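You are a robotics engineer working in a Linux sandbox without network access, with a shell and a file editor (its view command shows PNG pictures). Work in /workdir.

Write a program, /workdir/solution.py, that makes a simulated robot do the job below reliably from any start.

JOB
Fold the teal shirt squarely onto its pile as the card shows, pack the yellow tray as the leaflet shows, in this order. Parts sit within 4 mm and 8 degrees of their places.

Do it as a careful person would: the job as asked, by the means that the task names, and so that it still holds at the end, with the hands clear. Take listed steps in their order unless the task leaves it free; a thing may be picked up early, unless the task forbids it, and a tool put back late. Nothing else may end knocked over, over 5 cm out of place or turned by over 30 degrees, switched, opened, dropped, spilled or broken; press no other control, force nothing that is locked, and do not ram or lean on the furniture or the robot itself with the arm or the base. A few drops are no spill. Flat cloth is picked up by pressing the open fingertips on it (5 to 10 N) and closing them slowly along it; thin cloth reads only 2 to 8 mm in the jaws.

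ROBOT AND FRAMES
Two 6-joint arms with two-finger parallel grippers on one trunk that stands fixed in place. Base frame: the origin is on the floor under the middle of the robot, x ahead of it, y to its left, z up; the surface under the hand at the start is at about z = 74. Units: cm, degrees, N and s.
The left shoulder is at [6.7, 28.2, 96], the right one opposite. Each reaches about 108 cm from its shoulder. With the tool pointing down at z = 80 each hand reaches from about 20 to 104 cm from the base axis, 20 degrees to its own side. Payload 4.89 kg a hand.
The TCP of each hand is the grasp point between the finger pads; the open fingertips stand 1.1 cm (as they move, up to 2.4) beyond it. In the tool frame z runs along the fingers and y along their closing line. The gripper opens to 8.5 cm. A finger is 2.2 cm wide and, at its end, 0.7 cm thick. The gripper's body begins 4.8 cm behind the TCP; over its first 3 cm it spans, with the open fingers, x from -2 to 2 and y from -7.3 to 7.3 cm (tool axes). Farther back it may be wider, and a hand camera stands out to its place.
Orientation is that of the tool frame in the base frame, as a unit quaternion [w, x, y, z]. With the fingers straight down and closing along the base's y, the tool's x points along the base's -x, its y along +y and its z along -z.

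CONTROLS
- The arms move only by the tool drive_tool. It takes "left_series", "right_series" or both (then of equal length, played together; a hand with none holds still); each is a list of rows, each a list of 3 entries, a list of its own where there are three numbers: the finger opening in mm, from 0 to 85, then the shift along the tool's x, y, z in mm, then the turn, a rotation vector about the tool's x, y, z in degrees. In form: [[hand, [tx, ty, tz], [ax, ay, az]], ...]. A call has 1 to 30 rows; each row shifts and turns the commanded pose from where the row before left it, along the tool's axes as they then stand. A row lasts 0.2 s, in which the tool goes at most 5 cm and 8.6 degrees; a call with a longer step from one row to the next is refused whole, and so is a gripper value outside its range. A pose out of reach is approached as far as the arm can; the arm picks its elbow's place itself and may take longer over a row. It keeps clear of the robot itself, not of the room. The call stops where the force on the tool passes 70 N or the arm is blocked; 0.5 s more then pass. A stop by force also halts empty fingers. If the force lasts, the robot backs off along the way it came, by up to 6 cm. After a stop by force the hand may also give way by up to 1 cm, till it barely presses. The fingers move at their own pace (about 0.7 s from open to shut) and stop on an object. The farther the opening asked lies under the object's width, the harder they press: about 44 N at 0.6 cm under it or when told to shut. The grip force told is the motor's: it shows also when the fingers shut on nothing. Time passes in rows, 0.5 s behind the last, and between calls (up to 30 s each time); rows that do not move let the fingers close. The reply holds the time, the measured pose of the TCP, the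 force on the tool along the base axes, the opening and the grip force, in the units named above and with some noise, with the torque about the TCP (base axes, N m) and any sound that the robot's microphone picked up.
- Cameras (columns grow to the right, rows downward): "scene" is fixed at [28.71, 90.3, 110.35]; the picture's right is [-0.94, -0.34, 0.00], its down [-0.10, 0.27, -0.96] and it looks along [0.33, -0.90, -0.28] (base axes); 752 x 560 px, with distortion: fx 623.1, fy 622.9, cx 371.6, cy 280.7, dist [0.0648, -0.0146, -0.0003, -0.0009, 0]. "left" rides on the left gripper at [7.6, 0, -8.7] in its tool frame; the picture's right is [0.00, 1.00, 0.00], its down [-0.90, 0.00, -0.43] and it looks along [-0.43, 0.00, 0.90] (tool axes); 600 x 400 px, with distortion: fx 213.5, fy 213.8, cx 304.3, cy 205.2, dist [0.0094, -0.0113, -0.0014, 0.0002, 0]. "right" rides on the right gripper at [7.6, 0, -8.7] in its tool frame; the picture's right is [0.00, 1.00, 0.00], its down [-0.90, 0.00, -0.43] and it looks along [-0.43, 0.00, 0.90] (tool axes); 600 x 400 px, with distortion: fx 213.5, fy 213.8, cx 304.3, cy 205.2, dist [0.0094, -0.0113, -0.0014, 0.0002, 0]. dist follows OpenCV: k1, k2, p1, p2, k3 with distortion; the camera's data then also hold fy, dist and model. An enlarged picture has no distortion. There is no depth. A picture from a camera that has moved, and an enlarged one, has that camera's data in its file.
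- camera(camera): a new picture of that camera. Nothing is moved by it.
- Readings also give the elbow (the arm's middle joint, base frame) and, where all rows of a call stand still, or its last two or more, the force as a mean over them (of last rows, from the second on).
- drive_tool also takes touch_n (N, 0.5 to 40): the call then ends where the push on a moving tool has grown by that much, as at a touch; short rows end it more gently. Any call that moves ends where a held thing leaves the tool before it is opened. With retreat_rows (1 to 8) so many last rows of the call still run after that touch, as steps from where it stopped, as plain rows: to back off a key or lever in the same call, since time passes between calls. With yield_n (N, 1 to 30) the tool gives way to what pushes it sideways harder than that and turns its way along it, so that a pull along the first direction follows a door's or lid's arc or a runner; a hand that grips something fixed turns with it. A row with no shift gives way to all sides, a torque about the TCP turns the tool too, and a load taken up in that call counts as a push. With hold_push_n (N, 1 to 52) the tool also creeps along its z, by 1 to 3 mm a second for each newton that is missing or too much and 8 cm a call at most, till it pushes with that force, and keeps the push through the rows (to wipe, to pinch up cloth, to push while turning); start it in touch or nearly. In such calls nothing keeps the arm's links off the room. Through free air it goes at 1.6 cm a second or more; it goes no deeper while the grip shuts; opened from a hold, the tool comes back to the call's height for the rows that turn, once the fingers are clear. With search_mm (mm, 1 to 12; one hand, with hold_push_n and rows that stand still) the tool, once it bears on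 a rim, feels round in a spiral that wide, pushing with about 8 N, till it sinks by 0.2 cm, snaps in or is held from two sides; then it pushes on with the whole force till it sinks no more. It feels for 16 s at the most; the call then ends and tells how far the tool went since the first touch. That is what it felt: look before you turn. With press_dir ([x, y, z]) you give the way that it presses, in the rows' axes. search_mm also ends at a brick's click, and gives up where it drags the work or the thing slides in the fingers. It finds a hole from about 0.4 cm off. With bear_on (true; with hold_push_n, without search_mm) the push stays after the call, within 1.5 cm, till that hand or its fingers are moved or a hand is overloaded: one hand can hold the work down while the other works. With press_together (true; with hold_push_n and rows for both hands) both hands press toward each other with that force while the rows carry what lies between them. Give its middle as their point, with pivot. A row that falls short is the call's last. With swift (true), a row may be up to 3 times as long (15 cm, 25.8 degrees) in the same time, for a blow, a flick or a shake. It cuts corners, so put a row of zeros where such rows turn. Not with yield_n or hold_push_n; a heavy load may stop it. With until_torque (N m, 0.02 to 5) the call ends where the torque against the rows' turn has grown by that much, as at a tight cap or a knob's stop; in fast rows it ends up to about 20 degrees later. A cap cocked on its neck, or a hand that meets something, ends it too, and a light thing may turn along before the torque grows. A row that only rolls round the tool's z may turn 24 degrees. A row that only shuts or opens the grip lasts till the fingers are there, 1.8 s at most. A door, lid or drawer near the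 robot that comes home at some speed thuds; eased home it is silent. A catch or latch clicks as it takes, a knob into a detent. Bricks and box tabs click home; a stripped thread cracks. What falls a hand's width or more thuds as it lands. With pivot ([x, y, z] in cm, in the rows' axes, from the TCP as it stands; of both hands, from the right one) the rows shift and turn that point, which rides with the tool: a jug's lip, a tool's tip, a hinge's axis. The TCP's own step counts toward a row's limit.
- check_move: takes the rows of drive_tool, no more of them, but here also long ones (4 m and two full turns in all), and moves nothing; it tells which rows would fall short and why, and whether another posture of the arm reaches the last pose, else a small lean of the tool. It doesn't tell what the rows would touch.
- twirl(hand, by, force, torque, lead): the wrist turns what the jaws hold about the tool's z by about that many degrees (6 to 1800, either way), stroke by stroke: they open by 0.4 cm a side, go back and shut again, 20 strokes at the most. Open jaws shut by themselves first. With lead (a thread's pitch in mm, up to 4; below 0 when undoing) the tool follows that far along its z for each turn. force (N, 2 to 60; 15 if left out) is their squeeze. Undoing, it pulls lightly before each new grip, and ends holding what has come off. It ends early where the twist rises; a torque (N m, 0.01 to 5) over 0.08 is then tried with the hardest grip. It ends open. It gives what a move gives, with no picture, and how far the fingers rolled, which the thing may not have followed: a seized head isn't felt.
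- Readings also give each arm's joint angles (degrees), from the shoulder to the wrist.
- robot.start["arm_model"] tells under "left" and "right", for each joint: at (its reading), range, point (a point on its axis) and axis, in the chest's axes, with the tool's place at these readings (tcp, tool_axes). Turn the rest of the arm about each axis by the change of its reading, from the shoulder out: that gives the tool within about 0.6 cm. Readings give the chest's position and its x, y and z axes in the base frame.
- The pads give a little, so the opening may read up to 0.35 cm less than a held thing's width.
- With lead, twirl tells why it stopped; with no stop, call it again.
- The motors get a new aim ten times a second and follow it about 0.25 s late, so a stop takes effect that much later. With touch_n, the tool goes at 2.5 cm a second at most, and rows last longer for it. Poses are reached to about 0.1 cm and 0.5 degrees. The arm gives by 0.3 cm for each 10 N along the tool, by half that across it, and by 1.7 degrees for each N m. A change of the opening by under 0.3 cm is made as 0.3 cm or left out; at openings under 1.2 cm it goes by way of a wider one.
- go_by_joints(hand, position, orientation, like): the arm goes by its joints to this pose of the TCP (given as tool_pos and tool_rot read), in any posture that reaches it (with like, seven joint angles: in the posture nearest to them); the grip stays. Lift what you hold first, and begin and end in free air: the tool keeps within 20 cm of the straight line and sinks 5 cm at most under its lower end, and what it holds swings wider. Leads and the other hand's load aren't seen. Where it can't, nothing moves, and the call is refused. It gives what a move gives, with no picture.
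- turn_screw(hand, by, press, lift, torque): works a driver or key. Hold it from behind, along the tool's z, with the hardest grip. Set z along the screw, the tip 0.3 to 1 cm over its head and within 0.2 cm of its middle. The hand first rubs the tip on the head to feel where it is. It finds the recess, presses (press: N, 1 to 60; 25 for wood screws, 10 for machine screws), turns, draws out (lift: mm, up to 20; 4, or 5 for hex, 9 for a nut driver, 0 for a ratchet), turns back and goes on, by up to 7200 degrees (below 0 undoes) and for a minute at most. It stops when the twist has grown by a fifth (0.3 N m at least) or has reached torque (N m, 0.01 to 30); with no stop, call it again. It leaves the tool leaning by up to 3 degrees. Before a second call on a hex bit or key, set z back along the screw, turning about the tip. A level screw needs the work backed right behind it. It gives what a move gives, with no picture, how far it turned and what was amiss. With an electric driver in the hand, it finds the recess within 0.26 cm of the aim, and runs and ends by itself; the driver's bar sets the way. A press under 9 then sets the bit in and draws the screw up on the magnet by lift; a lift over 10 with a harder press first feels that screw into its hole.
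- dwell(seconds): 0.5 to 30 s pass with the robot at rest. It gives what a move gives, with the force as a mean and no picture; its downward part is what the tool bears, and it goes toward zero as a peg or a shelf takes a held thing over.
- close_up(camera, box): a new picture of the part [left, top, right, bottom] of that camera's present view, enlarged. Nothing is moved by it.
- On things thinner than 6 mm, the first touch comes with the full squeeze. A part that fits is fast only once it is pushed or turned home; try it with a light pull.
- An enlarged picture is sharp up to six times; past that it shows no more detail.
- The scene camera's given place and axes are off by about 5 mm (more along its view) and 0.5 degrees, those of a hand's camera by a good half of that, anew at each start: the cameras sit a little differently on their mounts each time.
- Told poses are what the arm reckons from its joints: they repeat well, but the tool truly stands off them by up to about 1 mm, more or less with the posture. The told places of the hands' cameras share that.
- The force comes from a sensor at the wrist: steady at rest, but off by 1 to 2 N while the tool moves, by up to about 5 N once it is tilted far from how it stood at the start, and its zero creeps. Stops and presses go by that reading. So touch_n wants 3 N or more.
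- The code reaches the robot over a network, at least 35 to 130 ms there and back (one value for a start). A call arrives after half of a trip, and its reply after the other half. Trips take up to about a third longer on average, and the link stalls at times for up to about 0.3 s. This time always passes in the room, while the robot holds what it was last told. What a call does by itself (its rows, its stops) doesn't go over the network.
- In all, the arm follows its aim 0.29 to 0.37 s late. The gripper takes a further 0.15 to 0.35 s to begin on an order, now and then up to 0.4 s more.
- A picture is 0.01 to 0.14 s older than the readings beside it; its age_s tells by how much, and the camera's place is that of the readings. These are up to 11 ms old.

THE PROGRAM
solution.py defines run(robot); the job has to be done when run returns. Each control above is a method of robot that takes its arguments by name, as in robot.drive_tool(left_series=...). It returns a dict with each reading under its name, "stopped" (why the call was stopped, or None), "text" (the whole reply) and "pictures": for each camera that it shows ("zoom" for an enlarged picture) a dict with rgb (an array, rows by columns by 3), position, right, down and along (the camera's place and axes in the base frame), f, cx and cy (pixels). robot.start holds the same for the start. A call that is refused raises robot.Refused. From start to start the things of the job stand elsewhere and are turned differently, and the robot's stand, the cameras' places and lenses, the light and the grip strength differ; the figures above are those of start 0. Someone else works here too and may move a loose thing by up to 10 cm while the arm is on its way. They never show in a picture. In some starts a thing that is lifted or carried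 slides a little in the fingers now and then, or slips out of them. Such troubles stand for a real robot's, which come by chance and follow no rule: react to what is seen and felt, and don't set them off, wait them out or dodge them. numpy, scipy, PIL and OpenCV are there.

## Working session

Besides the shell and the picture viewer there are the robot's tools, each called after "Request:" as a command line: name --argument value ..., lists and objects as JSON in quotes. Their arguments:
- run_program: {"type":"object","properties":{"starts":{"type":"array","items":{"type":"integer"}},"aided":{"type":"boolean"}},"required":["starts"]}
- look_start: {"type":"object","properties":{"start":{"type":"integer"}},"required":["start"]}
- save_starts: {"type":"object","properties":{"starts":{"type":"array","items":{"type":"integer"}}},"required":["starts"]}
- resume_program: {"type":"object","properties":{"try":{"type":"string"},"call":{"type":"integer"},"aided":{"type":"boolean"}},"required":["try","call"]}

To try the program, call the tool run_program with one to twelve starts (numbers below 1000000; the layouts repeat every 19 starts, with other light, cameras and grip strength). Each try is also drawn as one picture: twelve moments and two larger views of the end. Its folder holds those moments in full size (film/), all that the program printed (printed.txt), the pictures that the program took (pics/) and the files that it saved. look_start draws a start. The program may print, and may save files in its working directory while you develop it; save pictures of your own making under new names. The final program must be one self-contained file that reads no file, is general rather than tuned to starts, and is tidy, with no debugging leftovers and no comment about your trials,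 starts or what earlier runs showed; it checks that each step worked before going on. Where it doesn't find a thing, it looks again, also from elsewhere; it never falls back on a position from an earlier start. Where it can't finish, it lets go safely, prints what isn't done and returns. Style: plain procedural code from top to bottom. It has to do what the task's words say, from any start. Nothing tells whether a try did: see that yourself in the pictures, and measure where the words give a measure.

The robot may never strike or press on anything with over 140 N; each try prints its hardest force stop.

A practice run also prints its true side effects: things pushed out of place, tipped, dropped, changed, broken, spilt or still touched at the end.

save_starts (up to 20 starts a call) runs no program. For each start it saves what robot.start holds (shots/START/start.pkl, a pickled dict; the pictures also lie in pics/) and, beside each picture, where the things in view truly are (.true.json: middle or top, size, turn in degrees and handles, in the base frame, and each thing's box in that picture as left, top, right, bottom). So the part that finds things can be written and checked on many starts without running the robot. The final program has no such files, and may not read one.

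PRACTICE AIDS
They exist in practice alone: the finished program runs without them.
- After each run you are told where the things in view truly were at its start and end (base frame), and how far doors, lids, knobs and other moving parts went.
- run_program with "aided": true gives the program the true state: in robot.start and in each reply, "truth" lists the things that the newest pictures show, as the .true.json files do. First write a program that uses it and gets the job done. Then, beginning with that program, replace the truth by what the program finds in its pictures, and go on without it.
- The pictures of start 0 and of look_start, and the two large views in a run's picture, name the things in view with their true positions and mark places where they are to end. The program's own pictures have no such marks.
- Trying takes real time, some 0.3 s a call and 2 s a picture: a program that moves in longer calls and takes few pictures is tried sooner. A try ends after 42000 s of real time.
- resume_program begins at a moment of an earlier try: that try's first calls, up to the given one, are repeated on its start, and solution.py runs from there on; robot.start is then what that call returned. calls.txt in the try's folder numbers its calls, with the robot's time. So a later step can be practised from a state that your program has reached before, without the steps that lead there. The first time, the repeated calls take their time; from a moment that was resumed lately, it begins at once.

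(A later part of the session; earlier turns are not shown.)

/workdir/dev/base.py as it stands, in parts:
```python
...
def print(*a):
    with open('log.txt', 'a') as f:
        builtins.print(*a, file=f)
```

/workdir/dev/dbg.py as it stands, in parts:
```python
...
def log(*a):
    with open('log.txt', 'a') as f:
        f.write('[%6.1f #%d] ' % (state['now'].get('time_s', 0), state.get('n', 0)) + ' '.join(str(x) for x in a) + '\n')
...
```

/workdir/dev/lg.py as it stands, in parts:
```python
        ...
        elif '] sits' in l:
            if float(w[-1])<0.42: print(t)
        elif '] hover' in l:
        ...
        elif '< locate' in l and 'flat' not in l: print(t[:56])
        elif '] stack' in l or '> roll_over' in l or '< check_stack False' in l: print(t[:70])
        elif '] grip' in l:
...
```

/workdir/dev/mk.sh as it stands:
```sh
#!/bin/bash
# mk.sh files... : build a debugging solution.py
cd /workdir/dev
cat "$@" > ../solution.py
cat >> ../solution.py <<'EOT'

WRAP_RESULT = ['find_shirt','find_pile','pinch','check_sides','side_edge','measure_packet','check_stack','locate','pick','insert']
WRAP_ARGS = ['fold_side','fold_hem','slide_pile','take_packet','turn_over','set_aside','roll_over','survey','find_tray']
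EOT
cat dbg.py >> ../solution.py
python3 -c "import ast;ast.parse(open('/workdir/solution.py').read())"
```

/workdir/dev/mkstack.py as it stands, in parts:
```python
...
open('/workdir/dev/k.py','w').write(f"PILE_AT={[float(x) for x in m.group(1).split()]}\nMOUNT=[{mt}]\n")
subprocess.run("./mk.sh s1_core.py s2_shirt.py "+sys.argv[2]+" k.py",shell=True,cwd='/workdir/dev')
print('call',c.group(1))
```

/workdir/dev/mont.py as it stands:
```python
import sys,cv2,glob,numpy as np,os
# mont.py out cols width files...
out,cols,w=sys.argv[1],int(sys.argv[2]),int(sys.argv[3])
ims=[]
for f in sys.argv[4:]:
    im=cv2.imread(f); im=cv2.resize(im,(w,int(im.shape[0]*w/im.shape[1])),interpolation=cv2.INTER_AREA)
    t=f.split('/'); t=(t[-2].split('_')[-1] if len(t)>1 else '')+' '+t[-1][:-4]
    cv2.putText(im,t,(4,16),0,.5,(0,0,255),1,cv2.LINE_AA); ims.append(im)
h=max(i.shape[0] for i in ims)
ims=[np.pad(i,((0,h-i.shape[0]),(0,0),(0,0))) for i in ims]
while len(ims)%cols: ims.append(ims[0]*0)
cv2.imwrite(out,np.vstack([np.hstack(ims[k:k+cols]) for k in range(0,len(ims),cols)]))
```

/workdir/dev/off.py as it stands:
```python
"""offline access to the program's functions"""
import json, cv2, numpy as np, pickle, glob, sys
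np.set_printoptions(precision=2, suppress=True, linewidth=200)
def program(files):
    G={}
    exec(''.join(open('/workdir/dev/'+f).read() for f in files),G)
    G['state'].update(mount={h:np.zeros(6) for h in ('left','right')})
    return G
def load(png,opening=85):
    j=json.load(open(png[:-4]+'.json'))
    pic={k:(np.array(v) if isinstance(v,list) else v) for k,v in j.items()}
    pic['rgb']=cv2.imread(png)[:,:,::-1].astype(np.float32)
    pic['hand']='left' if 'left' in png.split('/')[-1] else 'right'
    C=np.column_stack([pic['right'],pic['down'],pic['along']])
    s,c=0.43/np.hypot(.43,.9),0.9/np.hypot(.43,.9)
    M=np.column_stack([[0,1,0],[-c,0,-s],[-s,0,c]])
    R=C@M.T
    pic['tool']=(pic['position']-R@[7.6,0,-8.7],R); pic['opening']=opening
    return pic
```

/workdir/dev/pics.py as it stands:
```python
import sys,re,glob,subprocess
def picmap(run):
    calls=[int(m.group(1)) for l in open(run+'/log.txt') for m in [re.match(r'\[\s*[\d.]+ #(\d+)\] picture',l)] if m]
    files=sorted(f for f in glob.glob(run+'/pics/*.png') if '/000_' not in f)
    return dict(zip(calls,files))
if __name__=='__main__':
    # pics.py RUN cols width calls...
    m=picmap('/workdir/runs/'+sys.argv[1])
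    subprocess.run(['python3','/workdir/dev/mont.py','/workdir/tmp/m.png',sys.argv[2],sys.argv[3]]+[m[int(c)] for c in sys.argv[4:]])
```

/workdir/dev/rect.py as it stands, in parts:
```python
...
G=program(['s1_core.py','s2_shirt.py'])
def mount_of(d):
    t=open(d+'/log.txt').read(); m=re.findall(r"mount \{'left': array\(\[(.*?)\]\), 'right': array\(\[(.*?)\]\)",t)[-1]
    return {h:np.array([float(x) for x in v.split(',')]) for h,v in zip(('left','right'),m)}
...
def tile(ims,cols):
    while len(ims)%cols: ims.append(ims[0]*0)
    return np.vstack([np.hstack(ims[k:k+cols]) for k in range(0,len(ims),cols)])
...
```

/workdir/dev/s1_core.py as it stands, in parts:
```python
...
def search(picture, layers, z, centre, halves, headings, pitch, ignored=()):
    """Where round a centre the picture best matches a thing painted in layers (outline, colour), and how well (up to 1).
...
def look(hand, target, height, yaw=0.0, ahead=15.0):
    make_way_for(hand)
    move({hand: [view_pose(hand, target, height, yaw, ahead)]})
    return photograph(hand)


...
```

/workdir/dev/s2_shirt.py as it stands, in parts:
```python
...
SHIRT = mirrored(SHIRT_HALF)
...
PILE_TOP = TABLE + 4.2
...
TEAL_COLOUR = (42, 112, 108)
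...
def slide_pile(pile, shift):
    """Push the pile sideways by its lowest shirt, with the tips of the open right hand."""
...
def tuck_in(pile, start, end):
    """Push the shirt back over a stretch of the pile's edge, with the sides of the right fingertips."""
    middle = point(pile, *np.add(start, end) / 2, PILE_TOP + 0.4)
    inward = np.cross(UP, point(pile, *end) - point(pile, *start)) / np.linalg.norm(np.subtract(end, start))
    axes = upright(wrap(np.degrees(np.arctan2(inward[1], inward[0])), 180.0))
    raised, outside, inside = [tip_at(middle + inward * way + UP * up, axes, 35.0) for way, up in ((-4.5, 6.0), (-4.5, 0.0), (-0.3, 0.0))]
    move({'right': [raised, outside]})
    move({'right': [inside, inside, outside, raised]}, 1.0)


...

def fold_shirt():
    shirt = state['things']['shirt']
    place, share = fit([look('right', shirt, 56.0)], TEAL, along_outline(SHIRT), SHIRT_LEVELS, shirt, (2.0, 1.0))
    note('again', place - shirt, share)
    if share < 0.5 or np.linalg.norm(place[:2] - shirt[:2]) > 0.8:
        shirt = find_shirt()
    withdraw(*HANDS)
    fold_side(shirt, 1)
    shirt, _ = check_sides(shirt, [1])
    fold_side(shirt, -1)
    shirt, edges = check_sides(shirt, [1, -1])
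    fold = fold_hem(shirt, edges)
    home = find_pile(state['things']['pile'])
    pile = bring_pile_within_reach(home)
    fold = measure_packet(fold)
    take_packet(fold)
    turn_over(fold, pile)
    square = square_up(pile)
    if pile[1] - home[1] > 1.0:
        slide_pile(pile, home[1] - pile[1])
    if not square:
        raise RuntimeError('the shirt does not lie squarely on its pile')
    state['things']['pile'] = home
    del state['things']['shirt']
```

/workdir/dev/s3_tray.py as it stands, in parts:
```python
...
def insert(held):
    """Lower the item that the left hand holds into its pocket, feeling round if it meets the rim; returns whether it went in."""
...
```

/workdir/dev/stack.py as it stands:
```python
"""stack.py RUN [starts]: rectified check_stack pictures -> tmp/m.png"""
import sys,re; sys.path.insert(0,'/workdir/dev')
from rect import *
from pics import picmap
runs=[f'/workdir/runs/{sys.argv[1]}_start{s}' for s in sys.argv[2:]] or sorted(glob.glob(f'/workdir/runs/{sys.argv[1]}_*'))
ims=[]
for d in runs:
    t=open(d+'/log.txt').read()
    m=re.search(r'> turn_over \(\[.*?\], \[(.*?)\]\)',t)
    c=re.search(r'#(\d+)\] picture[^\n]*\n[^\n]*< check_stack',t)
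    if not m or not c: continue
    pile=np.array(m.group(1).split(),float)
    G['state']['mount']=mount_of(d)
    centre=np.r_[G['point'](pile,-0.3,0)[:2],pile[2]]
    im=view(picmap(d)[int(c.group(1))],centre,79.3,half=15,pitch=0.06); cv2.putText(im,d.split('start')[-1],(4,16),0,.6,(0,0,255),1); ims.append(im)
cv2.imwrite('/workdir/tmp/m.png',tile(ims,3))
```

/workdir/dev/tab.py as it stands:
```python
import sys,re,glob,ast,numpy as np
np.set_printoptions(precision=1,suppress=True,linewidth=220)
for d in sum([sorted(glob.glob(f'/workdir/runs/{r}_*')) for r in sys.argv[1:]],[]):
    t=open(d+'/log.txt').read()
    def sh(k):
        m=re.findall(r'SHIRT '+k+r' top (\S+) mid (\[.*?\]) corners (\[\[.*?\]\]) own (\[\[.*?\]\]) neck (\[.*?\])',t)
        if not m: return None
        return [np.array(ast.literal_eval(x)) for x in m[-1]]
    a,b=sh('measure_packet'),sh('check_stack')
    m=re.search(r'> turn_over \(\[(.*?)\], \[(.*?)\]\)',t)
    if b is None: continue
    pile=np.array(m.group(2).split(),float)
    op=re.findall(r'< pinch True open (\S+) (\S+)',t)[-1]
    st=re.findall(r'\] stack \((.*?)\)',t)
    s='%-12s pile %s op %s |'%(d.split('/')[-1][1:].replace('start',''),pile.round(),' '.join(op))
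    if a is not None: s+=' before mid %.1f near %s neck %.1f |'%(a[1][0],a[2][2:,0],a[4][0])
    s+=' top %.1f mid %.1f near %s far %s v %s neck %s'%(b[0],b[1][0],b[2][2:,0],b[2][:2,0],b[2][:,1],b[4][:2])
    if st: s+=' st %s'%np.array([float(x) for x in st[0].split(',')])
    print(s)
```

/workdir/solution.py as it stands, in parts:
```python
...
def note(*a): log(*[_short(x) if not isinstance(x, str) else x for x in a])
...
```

```bash
cd /workdir; cat > dev/fp.py <<'EOF'
import sys,re; sys.path.insert(0,'/workdir/dev')
from rect import *
from pics import picmap
for d in sum([sorted(glob.glob(f'/workdir/runs/{r}_*')) for r in sys.argv[1:]],[]):
    t=open(d+'/log.txt').read()
    m=re.search(r'> turn_over \(\[.*?\], \[(.*?)\]\)',t); c=re.search(r'#(\d+)\] SHIRT check_stack',t)
    if not m or not c: continue
    pile=np.array(m.group(1).split(),float); G['state']['mount']=mount_of(d); pm=picmap(d)
    pic=load(pm[int(c.group(1))])
    PILE,PT=G['PILE'],G['PILE_TOP']
    out=[]
    for z in (0.8,2.0):
        place,match=G['search'](pic,[(PILE,G['TEAL_COLOUR'])],PT+z,pile,(15.,15.),range(-45,46,3),0.5)
        out+=[(place-pile).round(1),'%.2f'%match]
    for c,pl in re.findall(r'#(\d+)\] < find_pile \[(.*?)\]',t):
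        pl=np.array(pl.split(),float); pic=load(pm[int(c)])
        place,match=G['search'](pic,[(PILE,G['TEAL_COLOUR'])],PT-0.7,pl,(15.,15.),range(-45,46,3),0.5)
        p2,share=G['fit']([pic],G['TEAL'],G['along_outline'](PILE),(75.,PT-0.7),place,(2.0,1.0))
        out.append('| %.2f %.2f'%(match,share))
    print(d.split('/')[-1],*out)
EOF
python3 dev/fp.py 023 025 026
```

```text
023_start10 [0.  0.  1.6] 0.75 [-0.5  0.   1.6] 0.79 | 0.85 0.87 | 0.85 0.91 | 0.85 0.91
023_start12 [0.5 0.  3.6] 0.75 [0.  0.  3.6] 0.79 | 0.84 0.91 | 0.84 0.99
023_start2 [-0.5 -0.5 -0.4] 0.71 [-0.5 -0.5 -3.4] 0.79 | 0.84 0.97 | 0.85 0.99
023_start22 [ 0.  -0.5  0.3] 0.75 [-0.5 -0.5  0.3] 0.79 | 0.85 0.99 | 0.85 0.99
023_start9 [-0.5  0.   1.4] 0.76 [-1.   0.  -1.6] 0.81 | 0.85 0.97 | 0.85 0.97
025_start10 [ 0.5 -0.5 -1.9] 0.73 [ 0.  -0.5 -1.9] 0.79 | 0.85 0.87 | 0.85 0.88 | 0.85 0.90
025_start15 [0.  0.  0.4] 0.72 [-0.5  0.   3.4] 0.79 | 0.84 0.96 | 0.84 0.96 | 0.84 0.88
025_start18 [-1.  -0.5 -2. ] 0.75 [-1.  -0.5  1. ] 0.79 | 0.84 0.99 | 0.84 0.99 | 0.84 0.88
025_start3 [0.  0.  0.5] 0.76 [0.  0.  0.5] 0.78 | 0.85 0.94 | 0.85 0.99
025_start7 [-1.  0. -0.] 0.76 [-1.5  0.  -0. ] 0.79 | 0.84 0.97 | 0.85 0.99
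025_start9 [0.  0.5 7.4] 0.65 [-0.5  0.   1.4] 0.75 | 0.85 0.97 | 0.85 0.97
026_start0 [0.  0.5 1.8] 0.77 [0.  0.  4.8] 0.79 | 0.85 0.99 | 0.85 0.99 | 0.85 0.92
026_start1 [-0.5  0.5  2.5] 0.71 [-1.   0.5  2.5] 0.77 | 0.84 0.99 | 0.83 0.99 | 0.83 0.90
026_start10 [-1.   0.  -1.7] 0.69 [-1.5  0.  -1.7] 0.78 | 0.85 0.86 | 0.85 0.90 | 0.85 0.91
026_start11 [ 0.   0.  -1.1] 0.74 [0.  0.  1.9] 0.78 | 0.84 0.99 | 0.84 1.00
026_start16 [ 0.5  0.  -0. ] 0.74 [ 0.5  0.  -0. ] 0.79 | 0.84 0.94 | 0.84 0.96 | 0.84 0.87
026_start4 [0.  0.  1.4] 0.75 [-0.5  0.   1.4] 0.79 | 0.85 0.99 | 0.85 0.97 | 0.84 0.87
```

```bash
cd /workdir/dev; python3 - <<'EOF'
s=open('s2_shirt.py').read()
s=s.replace("PILE_TOP + 0.4)\n    inward","PILE_TOP + 0.5)\n    inward")
s=s.replace('''def fold_shirt():
''','''def push_pile_back(pile, home):
    """Slide the pile, with the shirt on it, back to where it was found."""
    for _ in range(3):
        slide_pile(pile, home[1] - pile[1])
        pile, match = search(look('right', home, 42.0), [(PILE, TEAL_COLOUR)], PILE_TOP + 2.0, home, (15.0, 15.0), range(-45, 46, 3), 0.5)
        note('back', pile - home, match)
        if match < 0.55:
            break
        if abs(home[1] - pile[1]) < 2.5:
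            return
    raise RuntimeError('the pile could not be pushed back to its place')


def fold_shirt():
''')
s=s.replace('''        slide_pile(pile, home[1] - pile[1])
    if not square:''','''        push_pile_back(pile, home)
    if not square:''')
open('s2_shirt.py','w').write(s)
t=open('lg.py').read()
t=t.replace("'] stack' in l or","'] stack' in l or '] back' in l or").replace("if float(w[-1])<0.42: print(t)","if float(w[-1])<0.42 or abs(float(w[-2]))>2.5: print(t)")
open('lg.py','w').write(t)
t=open('tab.py').read()
t=t.replace("r'\\] stack \\((.*?)\\)'","r'\\] stack [\\(\\[](.*?)[\\)\\]]'").replace("if st: s+=' st %s'%np.array([float(x) for x in st[0].split(',')])","for x in st: s+='\\n      st %s'%np.array(x.replace(',',' ').split(),float)")
t=t.replace("    if a is not None: s+=","    if 0: s+=")
open('tab.py','w').write(t)
t=open('stack.py').read()
t=t.replace("""c=re.search(r'#(\\d+)\\] picture[^\\n]*\\n[^\\n]*< check_stack',t)""","""c=re.findall(r'#(\\d+)\\] stack',t)""").replace("int(c.group(1))","int(c[-1])").replace("pitch=0.06","pitch=0.085").replace("tile(ims,3)","tile(ims,min(len(ims),5 if len(ims)!=6 else 3))")
open('stack.py','w').write(t)
EOF
sed -i "s/'check_stack','locate'/'locate'/" mk.sh; ./mk.sh s1_core.py s2_shirt.py s3_tray.py s4_run.py; tail -5 ../solution.py; grep -n "DROPS =" ../solution.py
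```

```text
                c = sorted([loc(p) for p in sh[0]['corners']], key=lambda p: (p[0] < 0, p[1] < 0))
                log('SHIRT', name, 'top %.1f' % (sh[0]['top_z'] - z), 'mid', loc(sh[0]['centre']), 'corners', c, 'own', [loc(p) for p in sh[0]['own_corners']], 'neck', loc(sh[0]['neck']))
    globals()[name] = g
for _n in ('measure_packet', 'check_stack'):
    if _n in globals(): _shirt_truth(_n)
```

Request:
run_program --starts '[247,257,254,264,252,261]' --aided true

```text
start 247: the program ran to its end; ended at 496 s after 275 calls; force stops 0; side effects: none; picture: runs/029_start247/film.png
truly, at the start (base frame, cm): teal sports shirt middle [62.4, -15.0, 74.2], its own corners (two of the hem, then the upper outer ends) [[39.2, -31.7, 74.2], [39.3, 1.6, 74.2], [73.9, 10.2, 74.3], [73.9, -40.3, 74.3]], the middle of its top edge [82.7, -15.0, 74.2], 100% lying open; sports tray middle [47.6, 21.1, 74.6], turned -91.0 degrees; sock roll middle [68.7, 17.0, 75.7], turned 85.0 degrees; wristband middle [74.2, 30.7, 75.6], turned 71.0 degrees; pin tin middle [63.1, 26.2, 75.3], turned -34.0 degrees; swim cap box middle [63.9, 42.2, 75.3], turned 37.0 degrees; lace packet middle [82.4, -56.7, 75.2], turned 41.0 degrees; whistle box middle [74.0, -67.8, 75.3], turned -21.0 degrees; tray leaflet middle [95.1, 19.0, 87.3], turned -91.0 degrees; folding card middle [95.0, -30.0, 87.3], turned -89.0 degrees
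truly, at the end (base frame, cm): teal sports shirt middle [50.4, -58.5, 79.3], its own corners (two of the hem, then the upper outer ends) [[58.8, -51.9, 78.5], [59.2, -61.3, 78.4], [53.7, -53.5, 79.5], [56.2, -63.6, 79.6]], the middle of its top edge [61.7, -55.2, 78.3], 28% lying open; sports tray middle [47.6, 21.1, 74.6], turned -91.0 degrees; sock roll middle [41.3, 24.3, 76.1], turned 89.0 degrees; wristband middle [41.1, 16.0, 76.0], turned 71.0 degrees; pin tin middle [47.6, 26.3, 75.7], turned 89.0 degrees; swim cap box middle [47.5, 17.7, 75.7], turned 89.0 degrees; lace packet middle [53.8, 24.9, 75.6], turned 89.0 degrees; whistle box middle [53.6, 16.4, 75.7], turned 88.0 degrees; folded sports shirt middle [52.4, -58.4, 77.1], turned -77.0 degrees; folded sports shirt middle [52.2, -57.7, 75.0], turned -78.0 degrees

start 257: the program ran to its end; ended at 528 s after 267 calls; force stops 0; side effects: none; picture: runs/029_start257/film.png
truly, at the start (base frame, cm): teal sports shirt middle [82.4, -5.0, 74.2], its own corners (two of the hem, then the upper outer ends) [[59.2, -21.7, 74.2], [59.3, 11.6, 74.2], [93.9, 20.2, 74.3], [93.9, -30.3, 74.3]], the middle of its top edge [102.7, -5.0, 74.2], 100% lying open; sports tray middle [68.6, 31.2, 74.6], turned -100.0 degrees; sock roll middle [83.7, 22.3, 75.7], turned -83.0 degrees; wristband middle [95.9, 41.2, 75.6], turned -166.0 degrees; pin tin middle [85.5, 45.3, 75.3], turned -91.0 degrees; swim cap box middle [95.9, 30.7, 75.3], turned -67.0 degrees; lace packet middle [98.0, -40.7, 75.2], turned 120.0 degrees; whistle box middle [99.9, -55.8, 75.3], turned -79.0 degrees; folded sports shirt middle [74.9, -44.2, 77.1], turned -109.0 degrees; folded sports shirt middle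 [74.8, -43.6, 75.0], turned -112.0 degrees
truly, at the end (base frame, cm): teal sports shirt middle [73.9, -42.8, 79.4], its own corners (two of the hem, then the upper outer ends) [[85.0, -41.1, 78.4], [78.1, -49.9, 78.3], [78.9, -40.2, 79.4], [76.3, -50.1, 80.5]], the middle of its top edge [85.0, -46.4, 78.3], 27% lying open; sports tray middle [68.6, 31.2, 74.6], turned -100.0 degrees; sock roll middle [63.0, 35.3, 76.1], turned 80.0 degrees; wristband middle [61.4, 27.3, 76.0], turned -165.0 degrees; pin tin middle [69.4, 36.4, 75.7], turned -100.0 degrees; swim cap box middle [68.1, 27.9, 75.7], turned 80.0 degrees; lace packet middle [75.3, 34.0, 75.6], turned -100.0 degrees; whistle box middle [73.9, 25.6, 75.7], turned 80.0 degrees; folded sports shirt middle [74.7, -43.4, 77.1], turned -109.0 degrees; folded sports shirt middle [74.7, -43.5, 75.0], turned -109.0 degrees

start 254: the program ran to its end; ended at 466 s after 264 calls; force stops 0; side effects: none; picture: runs/029_start254/film.png
truly, at the start (base frame, cm): teal sports shirt middle [67.4, -10.0, 74.2], its own corners (two of the hem, then the upper outer ends) [[44.2, -26.7, 74.2], [44.3, 6.6, 74.2], [78.9, 15.2, 74.3], [78.9, -35.3, 74.3]], the middle of its top edge [87.7, -10.0, 74.2], 100% lying open; sports tray middle [52.3, 28.9, 74.6], turned -99.0 degrees; sock roll middle [71.3, 17.6, 75.7], turned 0.0 degrees; wristband middle [60.5, 44.2, 75.6], turned 51.0 degrees; pin tin middle [81.8, 23.7, 75.3], turned -10.0 degrees; swim cap box middle [77.0, 36.5, 75.3], turned 3.0 degrees; lace packet middle [77.6, -40.5, 75.2], turned 148.0 degrees; whistle box middle [77.5, -59.8, 75.3], turned 43.0 degrees; folding card middle [100.4, -24.0, 87.3], turned -90.0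 degrees; folded sports shirt middle [56.3, -50.5, 77.1], turned -95.0 degrees; folded sports shirt middle [56.1, -50.6, 75.0], turned -98.0 degrees
truly, at the end (base frame, cm): teal sports shirt middle [54.8, -50.2, 79.3], its own corners (two of the hem, then the upper outer ends) [[64.7, -46.7, 78.3], [61.3, -55.7, 79.2], [60.4, -46.8, 79.6], [57.3, -55.8, 79.4]], the middle of its top edge [66.8, -51.5, 78.3], 29% lying open; sports tray middle [52.3, 28.9, 74.6], turned -99.0 degrees; sock roll middle [46.6, 32.9, 76.1], turned 81.0 degrees; wristband middle [45.3, 24.7, 76.0], turned 50.0 degrees; pin tin middle [53.1, 34.0, 75.7], turned 82.0 degrees; swim cap box middle [51.8, 25.5, 75.7], turned 81.0 degrees; lace packet middle [59.0, 31.8, 75.6], turned -100.0 degrees; whistle box middle [57.7, 23.3, 75.7], turned 81.0 degrees; folded sports shirt middle [56.3, -50.5, 77.1], turned -95.0 degrees; folded sports shirt middle [56.1, -50.6, 75.0], turned -98.0 degrees

start 264: the program ran to its end; ended at 265 s after 114 calls; force stops 0; side effects: none; picture: runs/029_start264/film.png
truly, at the start (base frame, cm): teal sports shirt middle [79.7, -9.3, 74.2], its own corners (two of the hem, then the upper outer ends) [[57.0, -26.5, 74.2], [56.2, 6.8, 74.2], [90.5, 16.2, 74.3], [91.8, -34.3, 74.3]], the middle of its top edge [100.0, -8.8, 74.2], 100% lying open; sports tray middle [68.3, 40.0, 74.6], turned 147.0 degrees; sock roll middle [77.5, 14.1, 75.7], turned -70.0 degrees; wristband middle [88.2, 47.0, 75.6], turned -159.0 degrees; pin tin middle [87.0, 36.9, 75.3], turned -91.0 degrees; swim cap box middle [93.1, 23.7, 75.3], turned -61.0 degrees; lace packet middle [103.9, -57.3, 75.2], turned 37.0 degrees; whistle box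 middle [98.3, -43.3, 75.3], turned -121.0 degrees
truly, at the end (base frame, cm): teal sports shirt middle [69.3, -51.5, 79.3], its own corners (two of the hem, then the upper outer ends) [[78.1, -46.8, 78.3], [77.2, -56.1, 78.3], [72.7, -48.2, 79.6], [74.9, -55.2, 79.8]], the middle of its top edge [81.0, -49.5, 78.3], 28% lying open; sports tray middle [68.3, 40.0, 74.6], turned 147.0 degrees; sock roll middle [77.5, 14.1, 75.7], turned -70.0 degrees; wristband middle [88.2, 47.0, 75.6], turned -159.0 degrees; pin tin middle [87.0, 36.9, 75.3], turned -91.0 degrees; swim cap box middle [93.1, 23.7, 75.3], turned -61.0 degrees; lace packet middle [103.9, -57.3, 75.2], turned 37.0 degrees; whistle box middle [98.3, -43.3, 75.3], turned -121.0 degrees; folded sports shirt middle [71.2, -51.7, 77.1], turned -84.0 degrees; folded sports shirt middle [71.1, -51.0, 75.0], turned -84.0 degrees
Stopped: the right hand did not arrive (stopped in row 3 (right hand): the held thing left the tool; the commanded pose is now the measured one). Not done: the shirt on its pile, the whistle box in the tray, the lace packet in the tray, the swim cap box in the tray, the pin tin in the tray, the wristband in the tray, the sock roll in the tray.

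start 252: the program ran to its end; ended at 536 s after 272 calls; force stops 0; side effects: none; picture: runs/029_start252/film.png
truly, at the start (base frame, cm): teal sports shirt middle [82.4, -15.0, 74.2], its own corners (two of the hem, then the upper outer ends) [[59.2, -31.7, 74.2], [59.3, 1.6, 74.2], [93.9, 10.2, 74.3], [93.9, -40.3, 74.3]], the middle of its top edge [102.7, -15.0, 74.2], 100% lying open; sports tray middle [67.2, 20.6, 74.6], turned -98.0 degrees; sock roll middle [83.8, 41.2, 75.7], turned -29.0 degrees; wristband middle [95.2, 29.1, 75.6], turned -161.0 degrees; pin tin middle [89.1, 14.2, 75.3], turned 31.0 degrees; swim cap box middle [86.5, 24.7, 75.3], turned -16.0 degrees; lace packet middle [94.3, -49.1, 75.2], turned 137.0 degrees; whistle box middle [100.0, -40.6, 75.3], turned -150.0 degrees; folded sports shirt middle [71.6, -51.7, 77.1], turned -95.0 degrees; folded sports shirt middle [71.5, -51.8, 75.0], turned -97.0 degrees
truly, at the end (base frame, cm): teal sports shirt middle [69.8, -51.0, 79.3], its own corners (two of the hem, then the upper outer ends) [[78.3, -47.1, 78.3], [77.0, -58.4, 78.4], [75.2, -48.0, 79.3], [74.9, -55.8, 79.6]], the middle of its top edge [82.1, -50.5, 78.3], 29% lying open; sports tray middle [67.2, 20.6, 74.6], turned -98.0 degrees; sock roll middle [61.4, 24.5, 76.1], turned 82.0 degrees; wristband middle [60.2, 16.3, 76.0], turned -161.0 degrees; pin tin middle [67.9, 25.8, 75.7], turned 82.0 degrees; swim cap box middle [66.7, 17.2, 75.7], turned 83.0 degrees; lace packet middle [73.7, 23.5, 75.6], turned -98.0 degrees; whistle box middle [72.5, 15.2, 75.7], turned -98.0 degrees; folded sports shirt middle [71.1, -51.4, 77.1], turned -94.0 degrees; folded sports shirt middle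 [71.1, -51.5, 75.0], turned -94.0 degrees

start 261: the program ran to its end; ended at 545 s after 285 calls; force stops 0; side effects: none; picture: runs/029_start261/film.png
truly, at the start (base frame, cm): teal sports shirt middle [77.4, -5.0, 74.2], its own corners (two of the hem, then the upper outer ends) [[54.2, -21.7, 74.2], [54.3, 11.6, 74.2], [88.9, 20.2, 74.3], [88.9, -30.3, 74.3]], the middle of its top edge [97.7, -5.0, 74.2], 100% lying open; sports tray middle [64.2, 35.9, 74.6], turned -171.0 degrees; sock roll middle [83.8, 30.4, 75.7], turned -63.0 degrees; wristband middle [93.4, 22.7, 75.6], turned -56.0 degrees; pin tin middle [81.6, 40.9, 75.3], turned -148.0 degrees; swim cap box middle [95.1, 36.9, 75.3], turned 67.0 degrees; lace packet middle [84.7, -40.6, 75.2], turned 115.0 degrees; whistle box middle [95.5, -46.6, 75.3], turned 49.0 degrees
truly, at the end (base frame, cm): teal sports shirt middle [66.0, -41.2, 79.3], its own corners (two of the hem, then the upper outer ends) [[73.6, -34.4, 78.3], [73.6, -46.7, 78.7], [71.1, -36.3, 80.2], [71.6, -45.6, 79.9]], the middle of its top edge [77.9, -39.7, 78.3], 29% lying open; sports tray middle [64.2, 35.9, 74.6], turned -171.0 degrees; sock roll middle [66.3, 42.7, 76.1], turned 9.0 degrees; wristband middle [58.0, 41.4, 76.0], turned -56.0 degrees; pin tin middle [69.3, 36.7, 75.7], turned -172.0 degrees; swim cap box middle [60.8, 35.3, 75.7], turned 9.0 degrees; lace packet middle [68.8, 30.5, 75.6], turned -171.0 degrees; whistle box middle [60.6, 29.1, 75.7], turned 9.0 degrees; folded sports shirt middle [66.8, -41.0, 77.1], turned -83.0 degrees; folded sports shirt middle [66.8, -40.3, 75.0], turned -86.0 degrees
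```

```bash
cd /workdir; python3 dev/lg.py 029 | grep -v "] stack"; python3 dev/tab.py 029; python3 dev/stack.py 029
```

```text
== 029_start247
#122] back [-1.    0.5   3.34] 0.80
#166] NOTE stopped in row 19 (right hand): the held thing left the tool; the commanded pose is now th []
#166] trouble the right hand did not arrive (stopped in row 19 (right hand): the held thing left the tool; the commanded pose is now the measured one)
== 029_start252
#130] back [-0.5   0.5   4.87] 0.76
== 029_start254
#180] follow lace packet 0.45 0.99
== 029_start257
#106] back [0.   0.5  1.86] 0.81
#132] follow whistle box 0.40 0.97
#146] hover [-1.2  -3.   30.13] 0.25
#146] trouble the lace packet has been moved
#159] NOTE stopped in row 1 (right hand): the held thing left the tool; the commanded pose is now the []
#201] follow swim cap box 1.00 0.93
== 029_start261
#125] hover [ 1.5  -3.    0.11] 0.16
#125] trouble the whistle box has been moved
#198] NOTE stopped in row 5 (left hand): the held thing left the tool; the commanded pose is now the  []
#198] trouble the left hand did not arrive (stopped in row 5 (left hand): the held thing left the tool; the commanded pose is now the measured one)
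#226] NOTE stopped in row 6 (left hand): the held thing left the tool; the commanded pose is now the  []
#226] trouble the pin tin slipped out of the fingers
== 029_start264
#112] NOTE stopped in row 3 (right hand): the held thing left the tool; the commanded pose is now the []
29_247       pile [ 52. -56.  13.] op 6.4 6.4 | top 2.9 mid -2.0 near [-12.  -11.8] far [8.9 9.4] v [ 9.1 -8.   7.9 -7.9] neck [9.7 1. ]
      st [-0.   0.3 -0.6  0.6  0.5 -0.6 -0.4]
29_252       pile [ 71. -40.  -4.] op 6.8 4.8 | top 3.0 mid -1.3 near [-11.7 -11. ] far [ 9.3 10.8] v [10.5 -7.4  8.  -8. ] neck [10.8  1.7]
      st [ 1.1  1.1 -0.3  0.6  0.3 -0.8  1. ]
      st [ 1.   0.6 -0.3  0.6  0.2 -0.8  0.3]
29_254       pile [ 56. -50.  -6.] op 6.7 6.7 | top 2.9 mid -1.5 near [-10.7 -12.1] far [10.5  9.2] v [  8.  -10.1   9.1  -7.5] neck [10.5 -0.1]
      st [ 0.7  0.1 -0.2  0.1  0.7 -0.2  0.6]
29_257       pile [ 75. -31. -19.] op 5.9 6.5 | top 3.5 mid -1.0 near [-10.6 -11. ] far [9.4 9.8] v [ 9.5 -7.5  8.1 -7.9] neck [10.7  0.7]
      st [ 0.6  0.2 -0.6 -0.5 -0.1 -0.7 -0.5]
29_261       pile [ 66. -41.   6.] op 8.5 6.7 | top 3.1 mid -0.8 near [-10.2 -11.1] far [10.7  9.6] v [ 9.1 -9.9  8.8 -8.2] neck [11.2 -0.1]
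      st [ 1.2 -0.  -0.5 -0.4 -0.1  0.1  0.8]
      st [ 1.2 -0.  -0.5 -0.4 -0.1  0.1  0.5]
29_264       pile [ 70. -43.   9.] op 7.2 6.1 | top 3.3 mid -1.8 near [-11.7 -11.2] far [8.3 9.7] v [10.  -7.8  8.6 -7.2] neck [10.   1.3]
      st [ 0.3  0.9 -0.4  0.2  0.3 -0.9 -0.1]
      st [ 0.3  0.4 -0.4  0.2  0.3 -0.9 -0.1]
```

View /workdir/tmp/m.png

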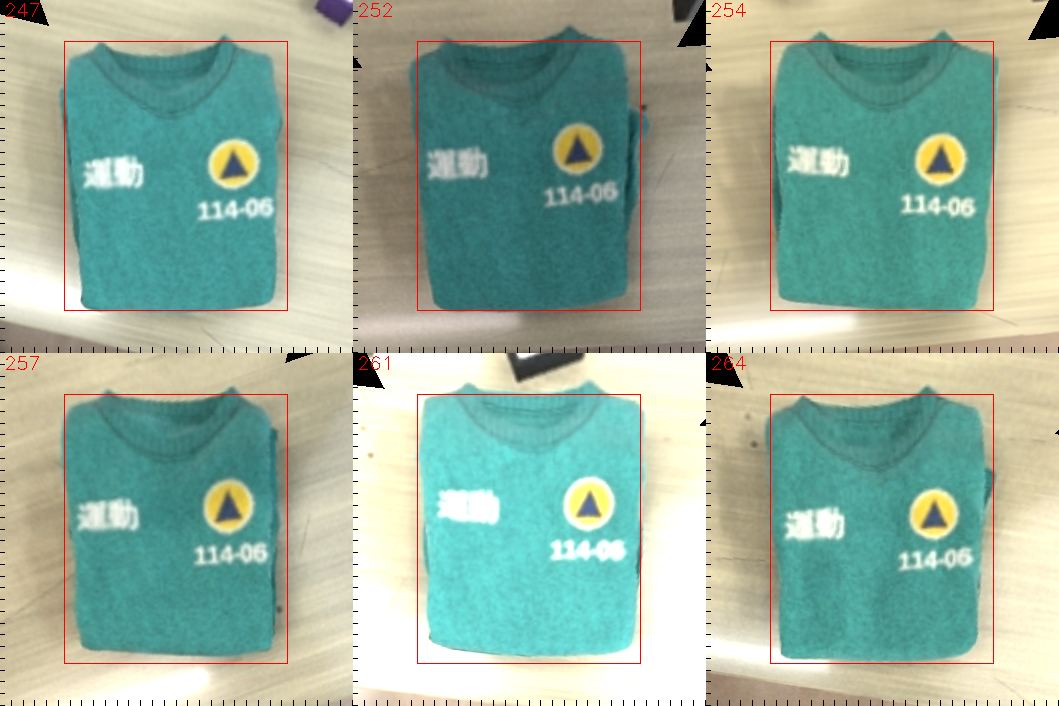

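```bash
cd /workdir; for f in runs/*/log.txt; do grep -B1 "NOTE.*left the tool" $f | grep -v "^--" | cut -c1-95 | paste - - | sed "s|^|$(echo $f | cut -d/ -f2) |" | sed -E 's/NOTE stopped in (row [0-9]+ \([a-z]+).*/\1/' ; done | cut -c1-190; grep -h "NOTE" runs/02*/log.txt | sed -E 's/.*NOTE//; s/[0-9.]+//g' | sort | uniq -c | sort -rn | cut -c1-250 | head -20
```

```text
014_start3 [ 299.4 #200] < pick {name: sock roll, yaw: 24.37, heading: 24.37, offset: [-0.04 -0.    3.49],	[ 300.8 #201] NOTE drive_tool stopped in row 3 (left hand): the held thing left the
015_start7 [  68.7 #46] follow lace packet [ 0.04 -0.   -0.08] 0.01 0.02	[  70.5 #48] row 1 (right
017_start3 [ 168.2 #113] < pick {name: swim cap box, hand: left, foot: [-0.03  0.    3.41], heading: -29.9	[ 170.4 #114] row 9 (left
024_start22 [ 297.0 #71] picture {'camera': 'left'}	[ 300.5 #72] row 12 (left
024_start22 [ 608.9 #233] > set_aside ({name: whistle box, hand: left, foot: [-0.01  0.    3.07], heading: 	[ 611.4 #234] row 8 (left
025_start10 [ 306.2 #130] follow whistle box 0.00 0.96	[ 309.4 #132] row 5 (left
025_start3 [ 476.0 #262] < pick {name: sock roll, hand: left, foot: [-0.01  0.    3.34], heading: 24.21, y	[ 477.8 #263] row 6 (left
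026_start16 [ 251.0 #117] > set_aside ({name: whistle box, hand: right, foot: [-0.01 -0.    3.53], heading:	[ 254.6 #118] row 14 (right
026_start16 [ 309.9 #151] < pick {name: whistle box, hand: left, foot: [ 0.   -0.    3.51], heading: 1.54, 	[ 311.7 #152] row 5 (left
029_start247 [ 316.9 #165] > set_aside ({name: lace packet, hand: right, foot: [0.02 0.   3.47], heading: 41	[ 321.5 #166] row 19 (right
029_start257 [ 354.7 #157] follow lace packet 0.00 1.00	[ 357.5 #159] row 1 (right
029_start261 [ 407.3 #197] < pick {name: swim cap box, hand: left, foot: [ 0.02 -0.    3.31], heading: 66.71	[ 409.1 #198] row 5 (left
029_start261 [ 453.3 #225] < pick {name: pin tin, hand: left, foot: [0.06 0.   3.56], heading: -148.21, yaw:	[ 455.4 #226] row 6 (left
029_start264 [ 251.2 #109] > slide_pile ([ 70.3  -43.39   8.75], -8.87)	[ 259.4 #112] row 3 (right
    146  stopped in row  (left hand): the force on the tool changed by as much as was asked; the c []
     38  stopped in row  (right hand): the force on the tool changed by as much as was asked; the  []
     33  stopped in row  (left hand): the force on the tool changed by as much as was asked; the  []
      6  stopped in row  (left hand): the held thing left the tool; the commanded pose is now the  []
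      6   ['left hand out of reach, approached as far as the arm can: row  (row : joint  at its end ( is at the shoulder); short by  cm and  degrees)']
      4  stopped in row  (right hand): the force on the tool changed by as much as was asked; the []
      2  stopped in row  (right hand): the held thing left the tool; the commanded pose is now the []
      2  stopped in row  (right hand): the held thing left the tool; the commanded pose is now th []
      1  stopped in row  (left hand): the held thing left the tool; the commanded pose is now the []
```

```bash
cd /workdir; grep -B2 -A2 "out of reach" runs/02*/log.txt | cut -c1-230
```

```text
runs/024_start22/log.txt-    ~~~~^^^^^^^^^^^^^^^^^^^^^^^^^^^^^^^^^^^^^^^^^^^^^^^^^^^^^^^^^^^^^^^^^^^^^^^^^^^^^^^^^^^^^^^^^
runs/024_start22/log.txt-  File "solution.py", line 122, in move
runs/024_start22/log.txt:    raise RuntimeError(f'the {hand} hand did not arrive ({reply["stopped"] or "out of reach"})')
runs/024_start22/log.txt-RuntimeError: the left hand did not arrive (stopped in row 8 (left hand): the held thing left the tool; the commanded pose is now the measured one)
runs/024_start22/log.txt-
--
runs/025_start18/log.txt-[ 462.1 #243] picture {'camera': 'left'}
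runs/025_start18/log.txt-[ 462.1 #243] < pick {name: wristband, hand: left, foot: [0.04 0.   3.44], heading: 8.80, yaw: 8.80, span: 4.40, plumb: True, picture: {pic}} open 43.6 85.1 cpu 0.0
runs/025_start18/log.txt:[ 464.7 #245] NOTE  ['left hand out of reach, approached as far as the arm can: row 5 (row 5: joint 3 at its end (1 is at the shoulder); short by 0.1 cm and 5.0 degrees)']
runs/025_start18/log.txt-[ 468.9 #248] picture {'camera': 'left'}
runs/025_start18/log.txt-[ 468.9 #248] DROP wristband row 1 [84.92 26.03 82.53] [([83.1, 26.0, 75.6], 0)]
--
runs/026_start1/log.txt-[ 315.1 #144] picture {'camera': 'left'}
runs/026_start1/log.txt-[ 315.1 #144] < pick {name: whistle box, hand: left, foot: [-0.02  0.    3.51], heading: 68.54, yaw: 68.54, square: True, picture: {pic}} open 33.6 84.8 cpu 0.1
runs/026_start1/log.txt:[ 319.3 #146] NOTE  ['left hand out of reach, approached as far as the arm can: row 8 (row 8: joint 3 at its end (1 is at the shoulder); short by 0.1 cm and 6.0 degrees)']
runs/026_start1/log.txt-[ 323.5 #149] picture {'camera': 'left'}
runs/026_start1/log.txt-[ 323.5 #149] DROP whistle box row 6 [71.    7.89 82.49] [([71.9, 6.8, 75.7], 90)]
--
runs/026_start10/log.txt-[ 498.1 #249] picture {'camera': 'left'}
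runs/026_start10/log.txt-[ 498.1 #249] < pick {name: pin tin, hand: left, foot: [-0.    0.    3.55], heading: 89.38, yaw: -0.62, square: True, picture: {pic}} open 38.1 85.1 cpu 0.0
runs/026_start10/log.txt:[ 501.6 #251] NOTE  ['left hand out of reach, approached as far as the arm can: row 5 (row 5: joint 3 at its end (1 is at the shoulder); short by 0.1 cm and 4.0 degrees)']
runs/026_start10/log.txt-[ 506.0 #254] picture {'camera': 'left'}
runs/026_start10/log.txt-[ 506.0 #254] DROP pin tin row 2 [85.52 45.32 82.49] [([80.6, 45.3, 75.3], 0)]
--
runs/026_start10/log.txt-[ 544.1 #281] picture {'camera': 'left'}
runs/026_start10/log.txt-[ 544.1 #281] < pick {name: wristband, hand: left, foot: [-0.02 -0.    3.44], heading: 259.80, yaw: -10.20, square: True, picture: {pic}} open 43.5 85.1 cpu 0.0
runs/026_start10/log.txt:[ 547.9 #283] NOTE  ['left hand out of reach, approached as far as the arm can: row 3 (row 3: joint 3 at its end (1 is at the shoulder); short by 0.1 cm and 8.0 degrees)']
runs/026_start10/log.txt-[ 552.7 #286] picture {'camera': 'left'}
runs/026_start10/log.txt-[ 552.7 #286] DROP wristband row 1 [95.65 41.25 82.52] [([95.3, 41.3, 75.6], 0)]
--
runs/026_start11/log.txt-[ 382.7 #180] picture {'camera': 'left'}
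runs/026_start11/log.txt-[ 382.7 #180] < pick {name: lace packet, hand: left, foot: [-0.06 -0.    3.51], heading: 70.22, yaw: 70.22, square: True, picture: {pic}} open 35.5 85.1 cpu 0.1
runs/026_start11/log.txt:[ 385.5 #182] NOTE  ['left hand out of reach, approached as far as the arm can: row 3 (row 3: joint 3 at its end (1 is at the shoulder); short by 0.0 cm and 3.0 degrees)']
runs/026_start11/log.txt-[ 389.9 #185] picture {'camera': 'left'}
runs/026_start11/log.txt-[ 389.9 #185] DROP lace packet row 2 [83.14  2.53 82.5 ] [([81.9, 3.0, 75.2], 0)]
--
runs/026_start4/log.txt-[ 298.2 #142] picture {'camera': 'left'}
runs/026_start4/log.txt-[ 298.2 #142] < pick {name: whistle box, hand: left, foot: [-0.01 -0.    3.56], heading: 41.89, yaw: 41.89, square: True, picture: {pic}} open 33.6 85.2 cpu 0.1
runs/026_start4/log.txt:[ 301.5 #144] NOTE  ['left hand out of reach, approached as far as the arm can: row 5 (row 5: joint 3 at its end (1 is at the shoulder); short by 0.2 cm and 8.0 degrees)']
runs/026_start4/log.txt-[ 305.8 #147] picture {'camera': 'left'}
runs/026_start4/log.txt-[ 305.8 #147] DROP whistle box row 3 [80.96  5.79 82.46] [([80.2, 6.7, 75.3], 0)]
```

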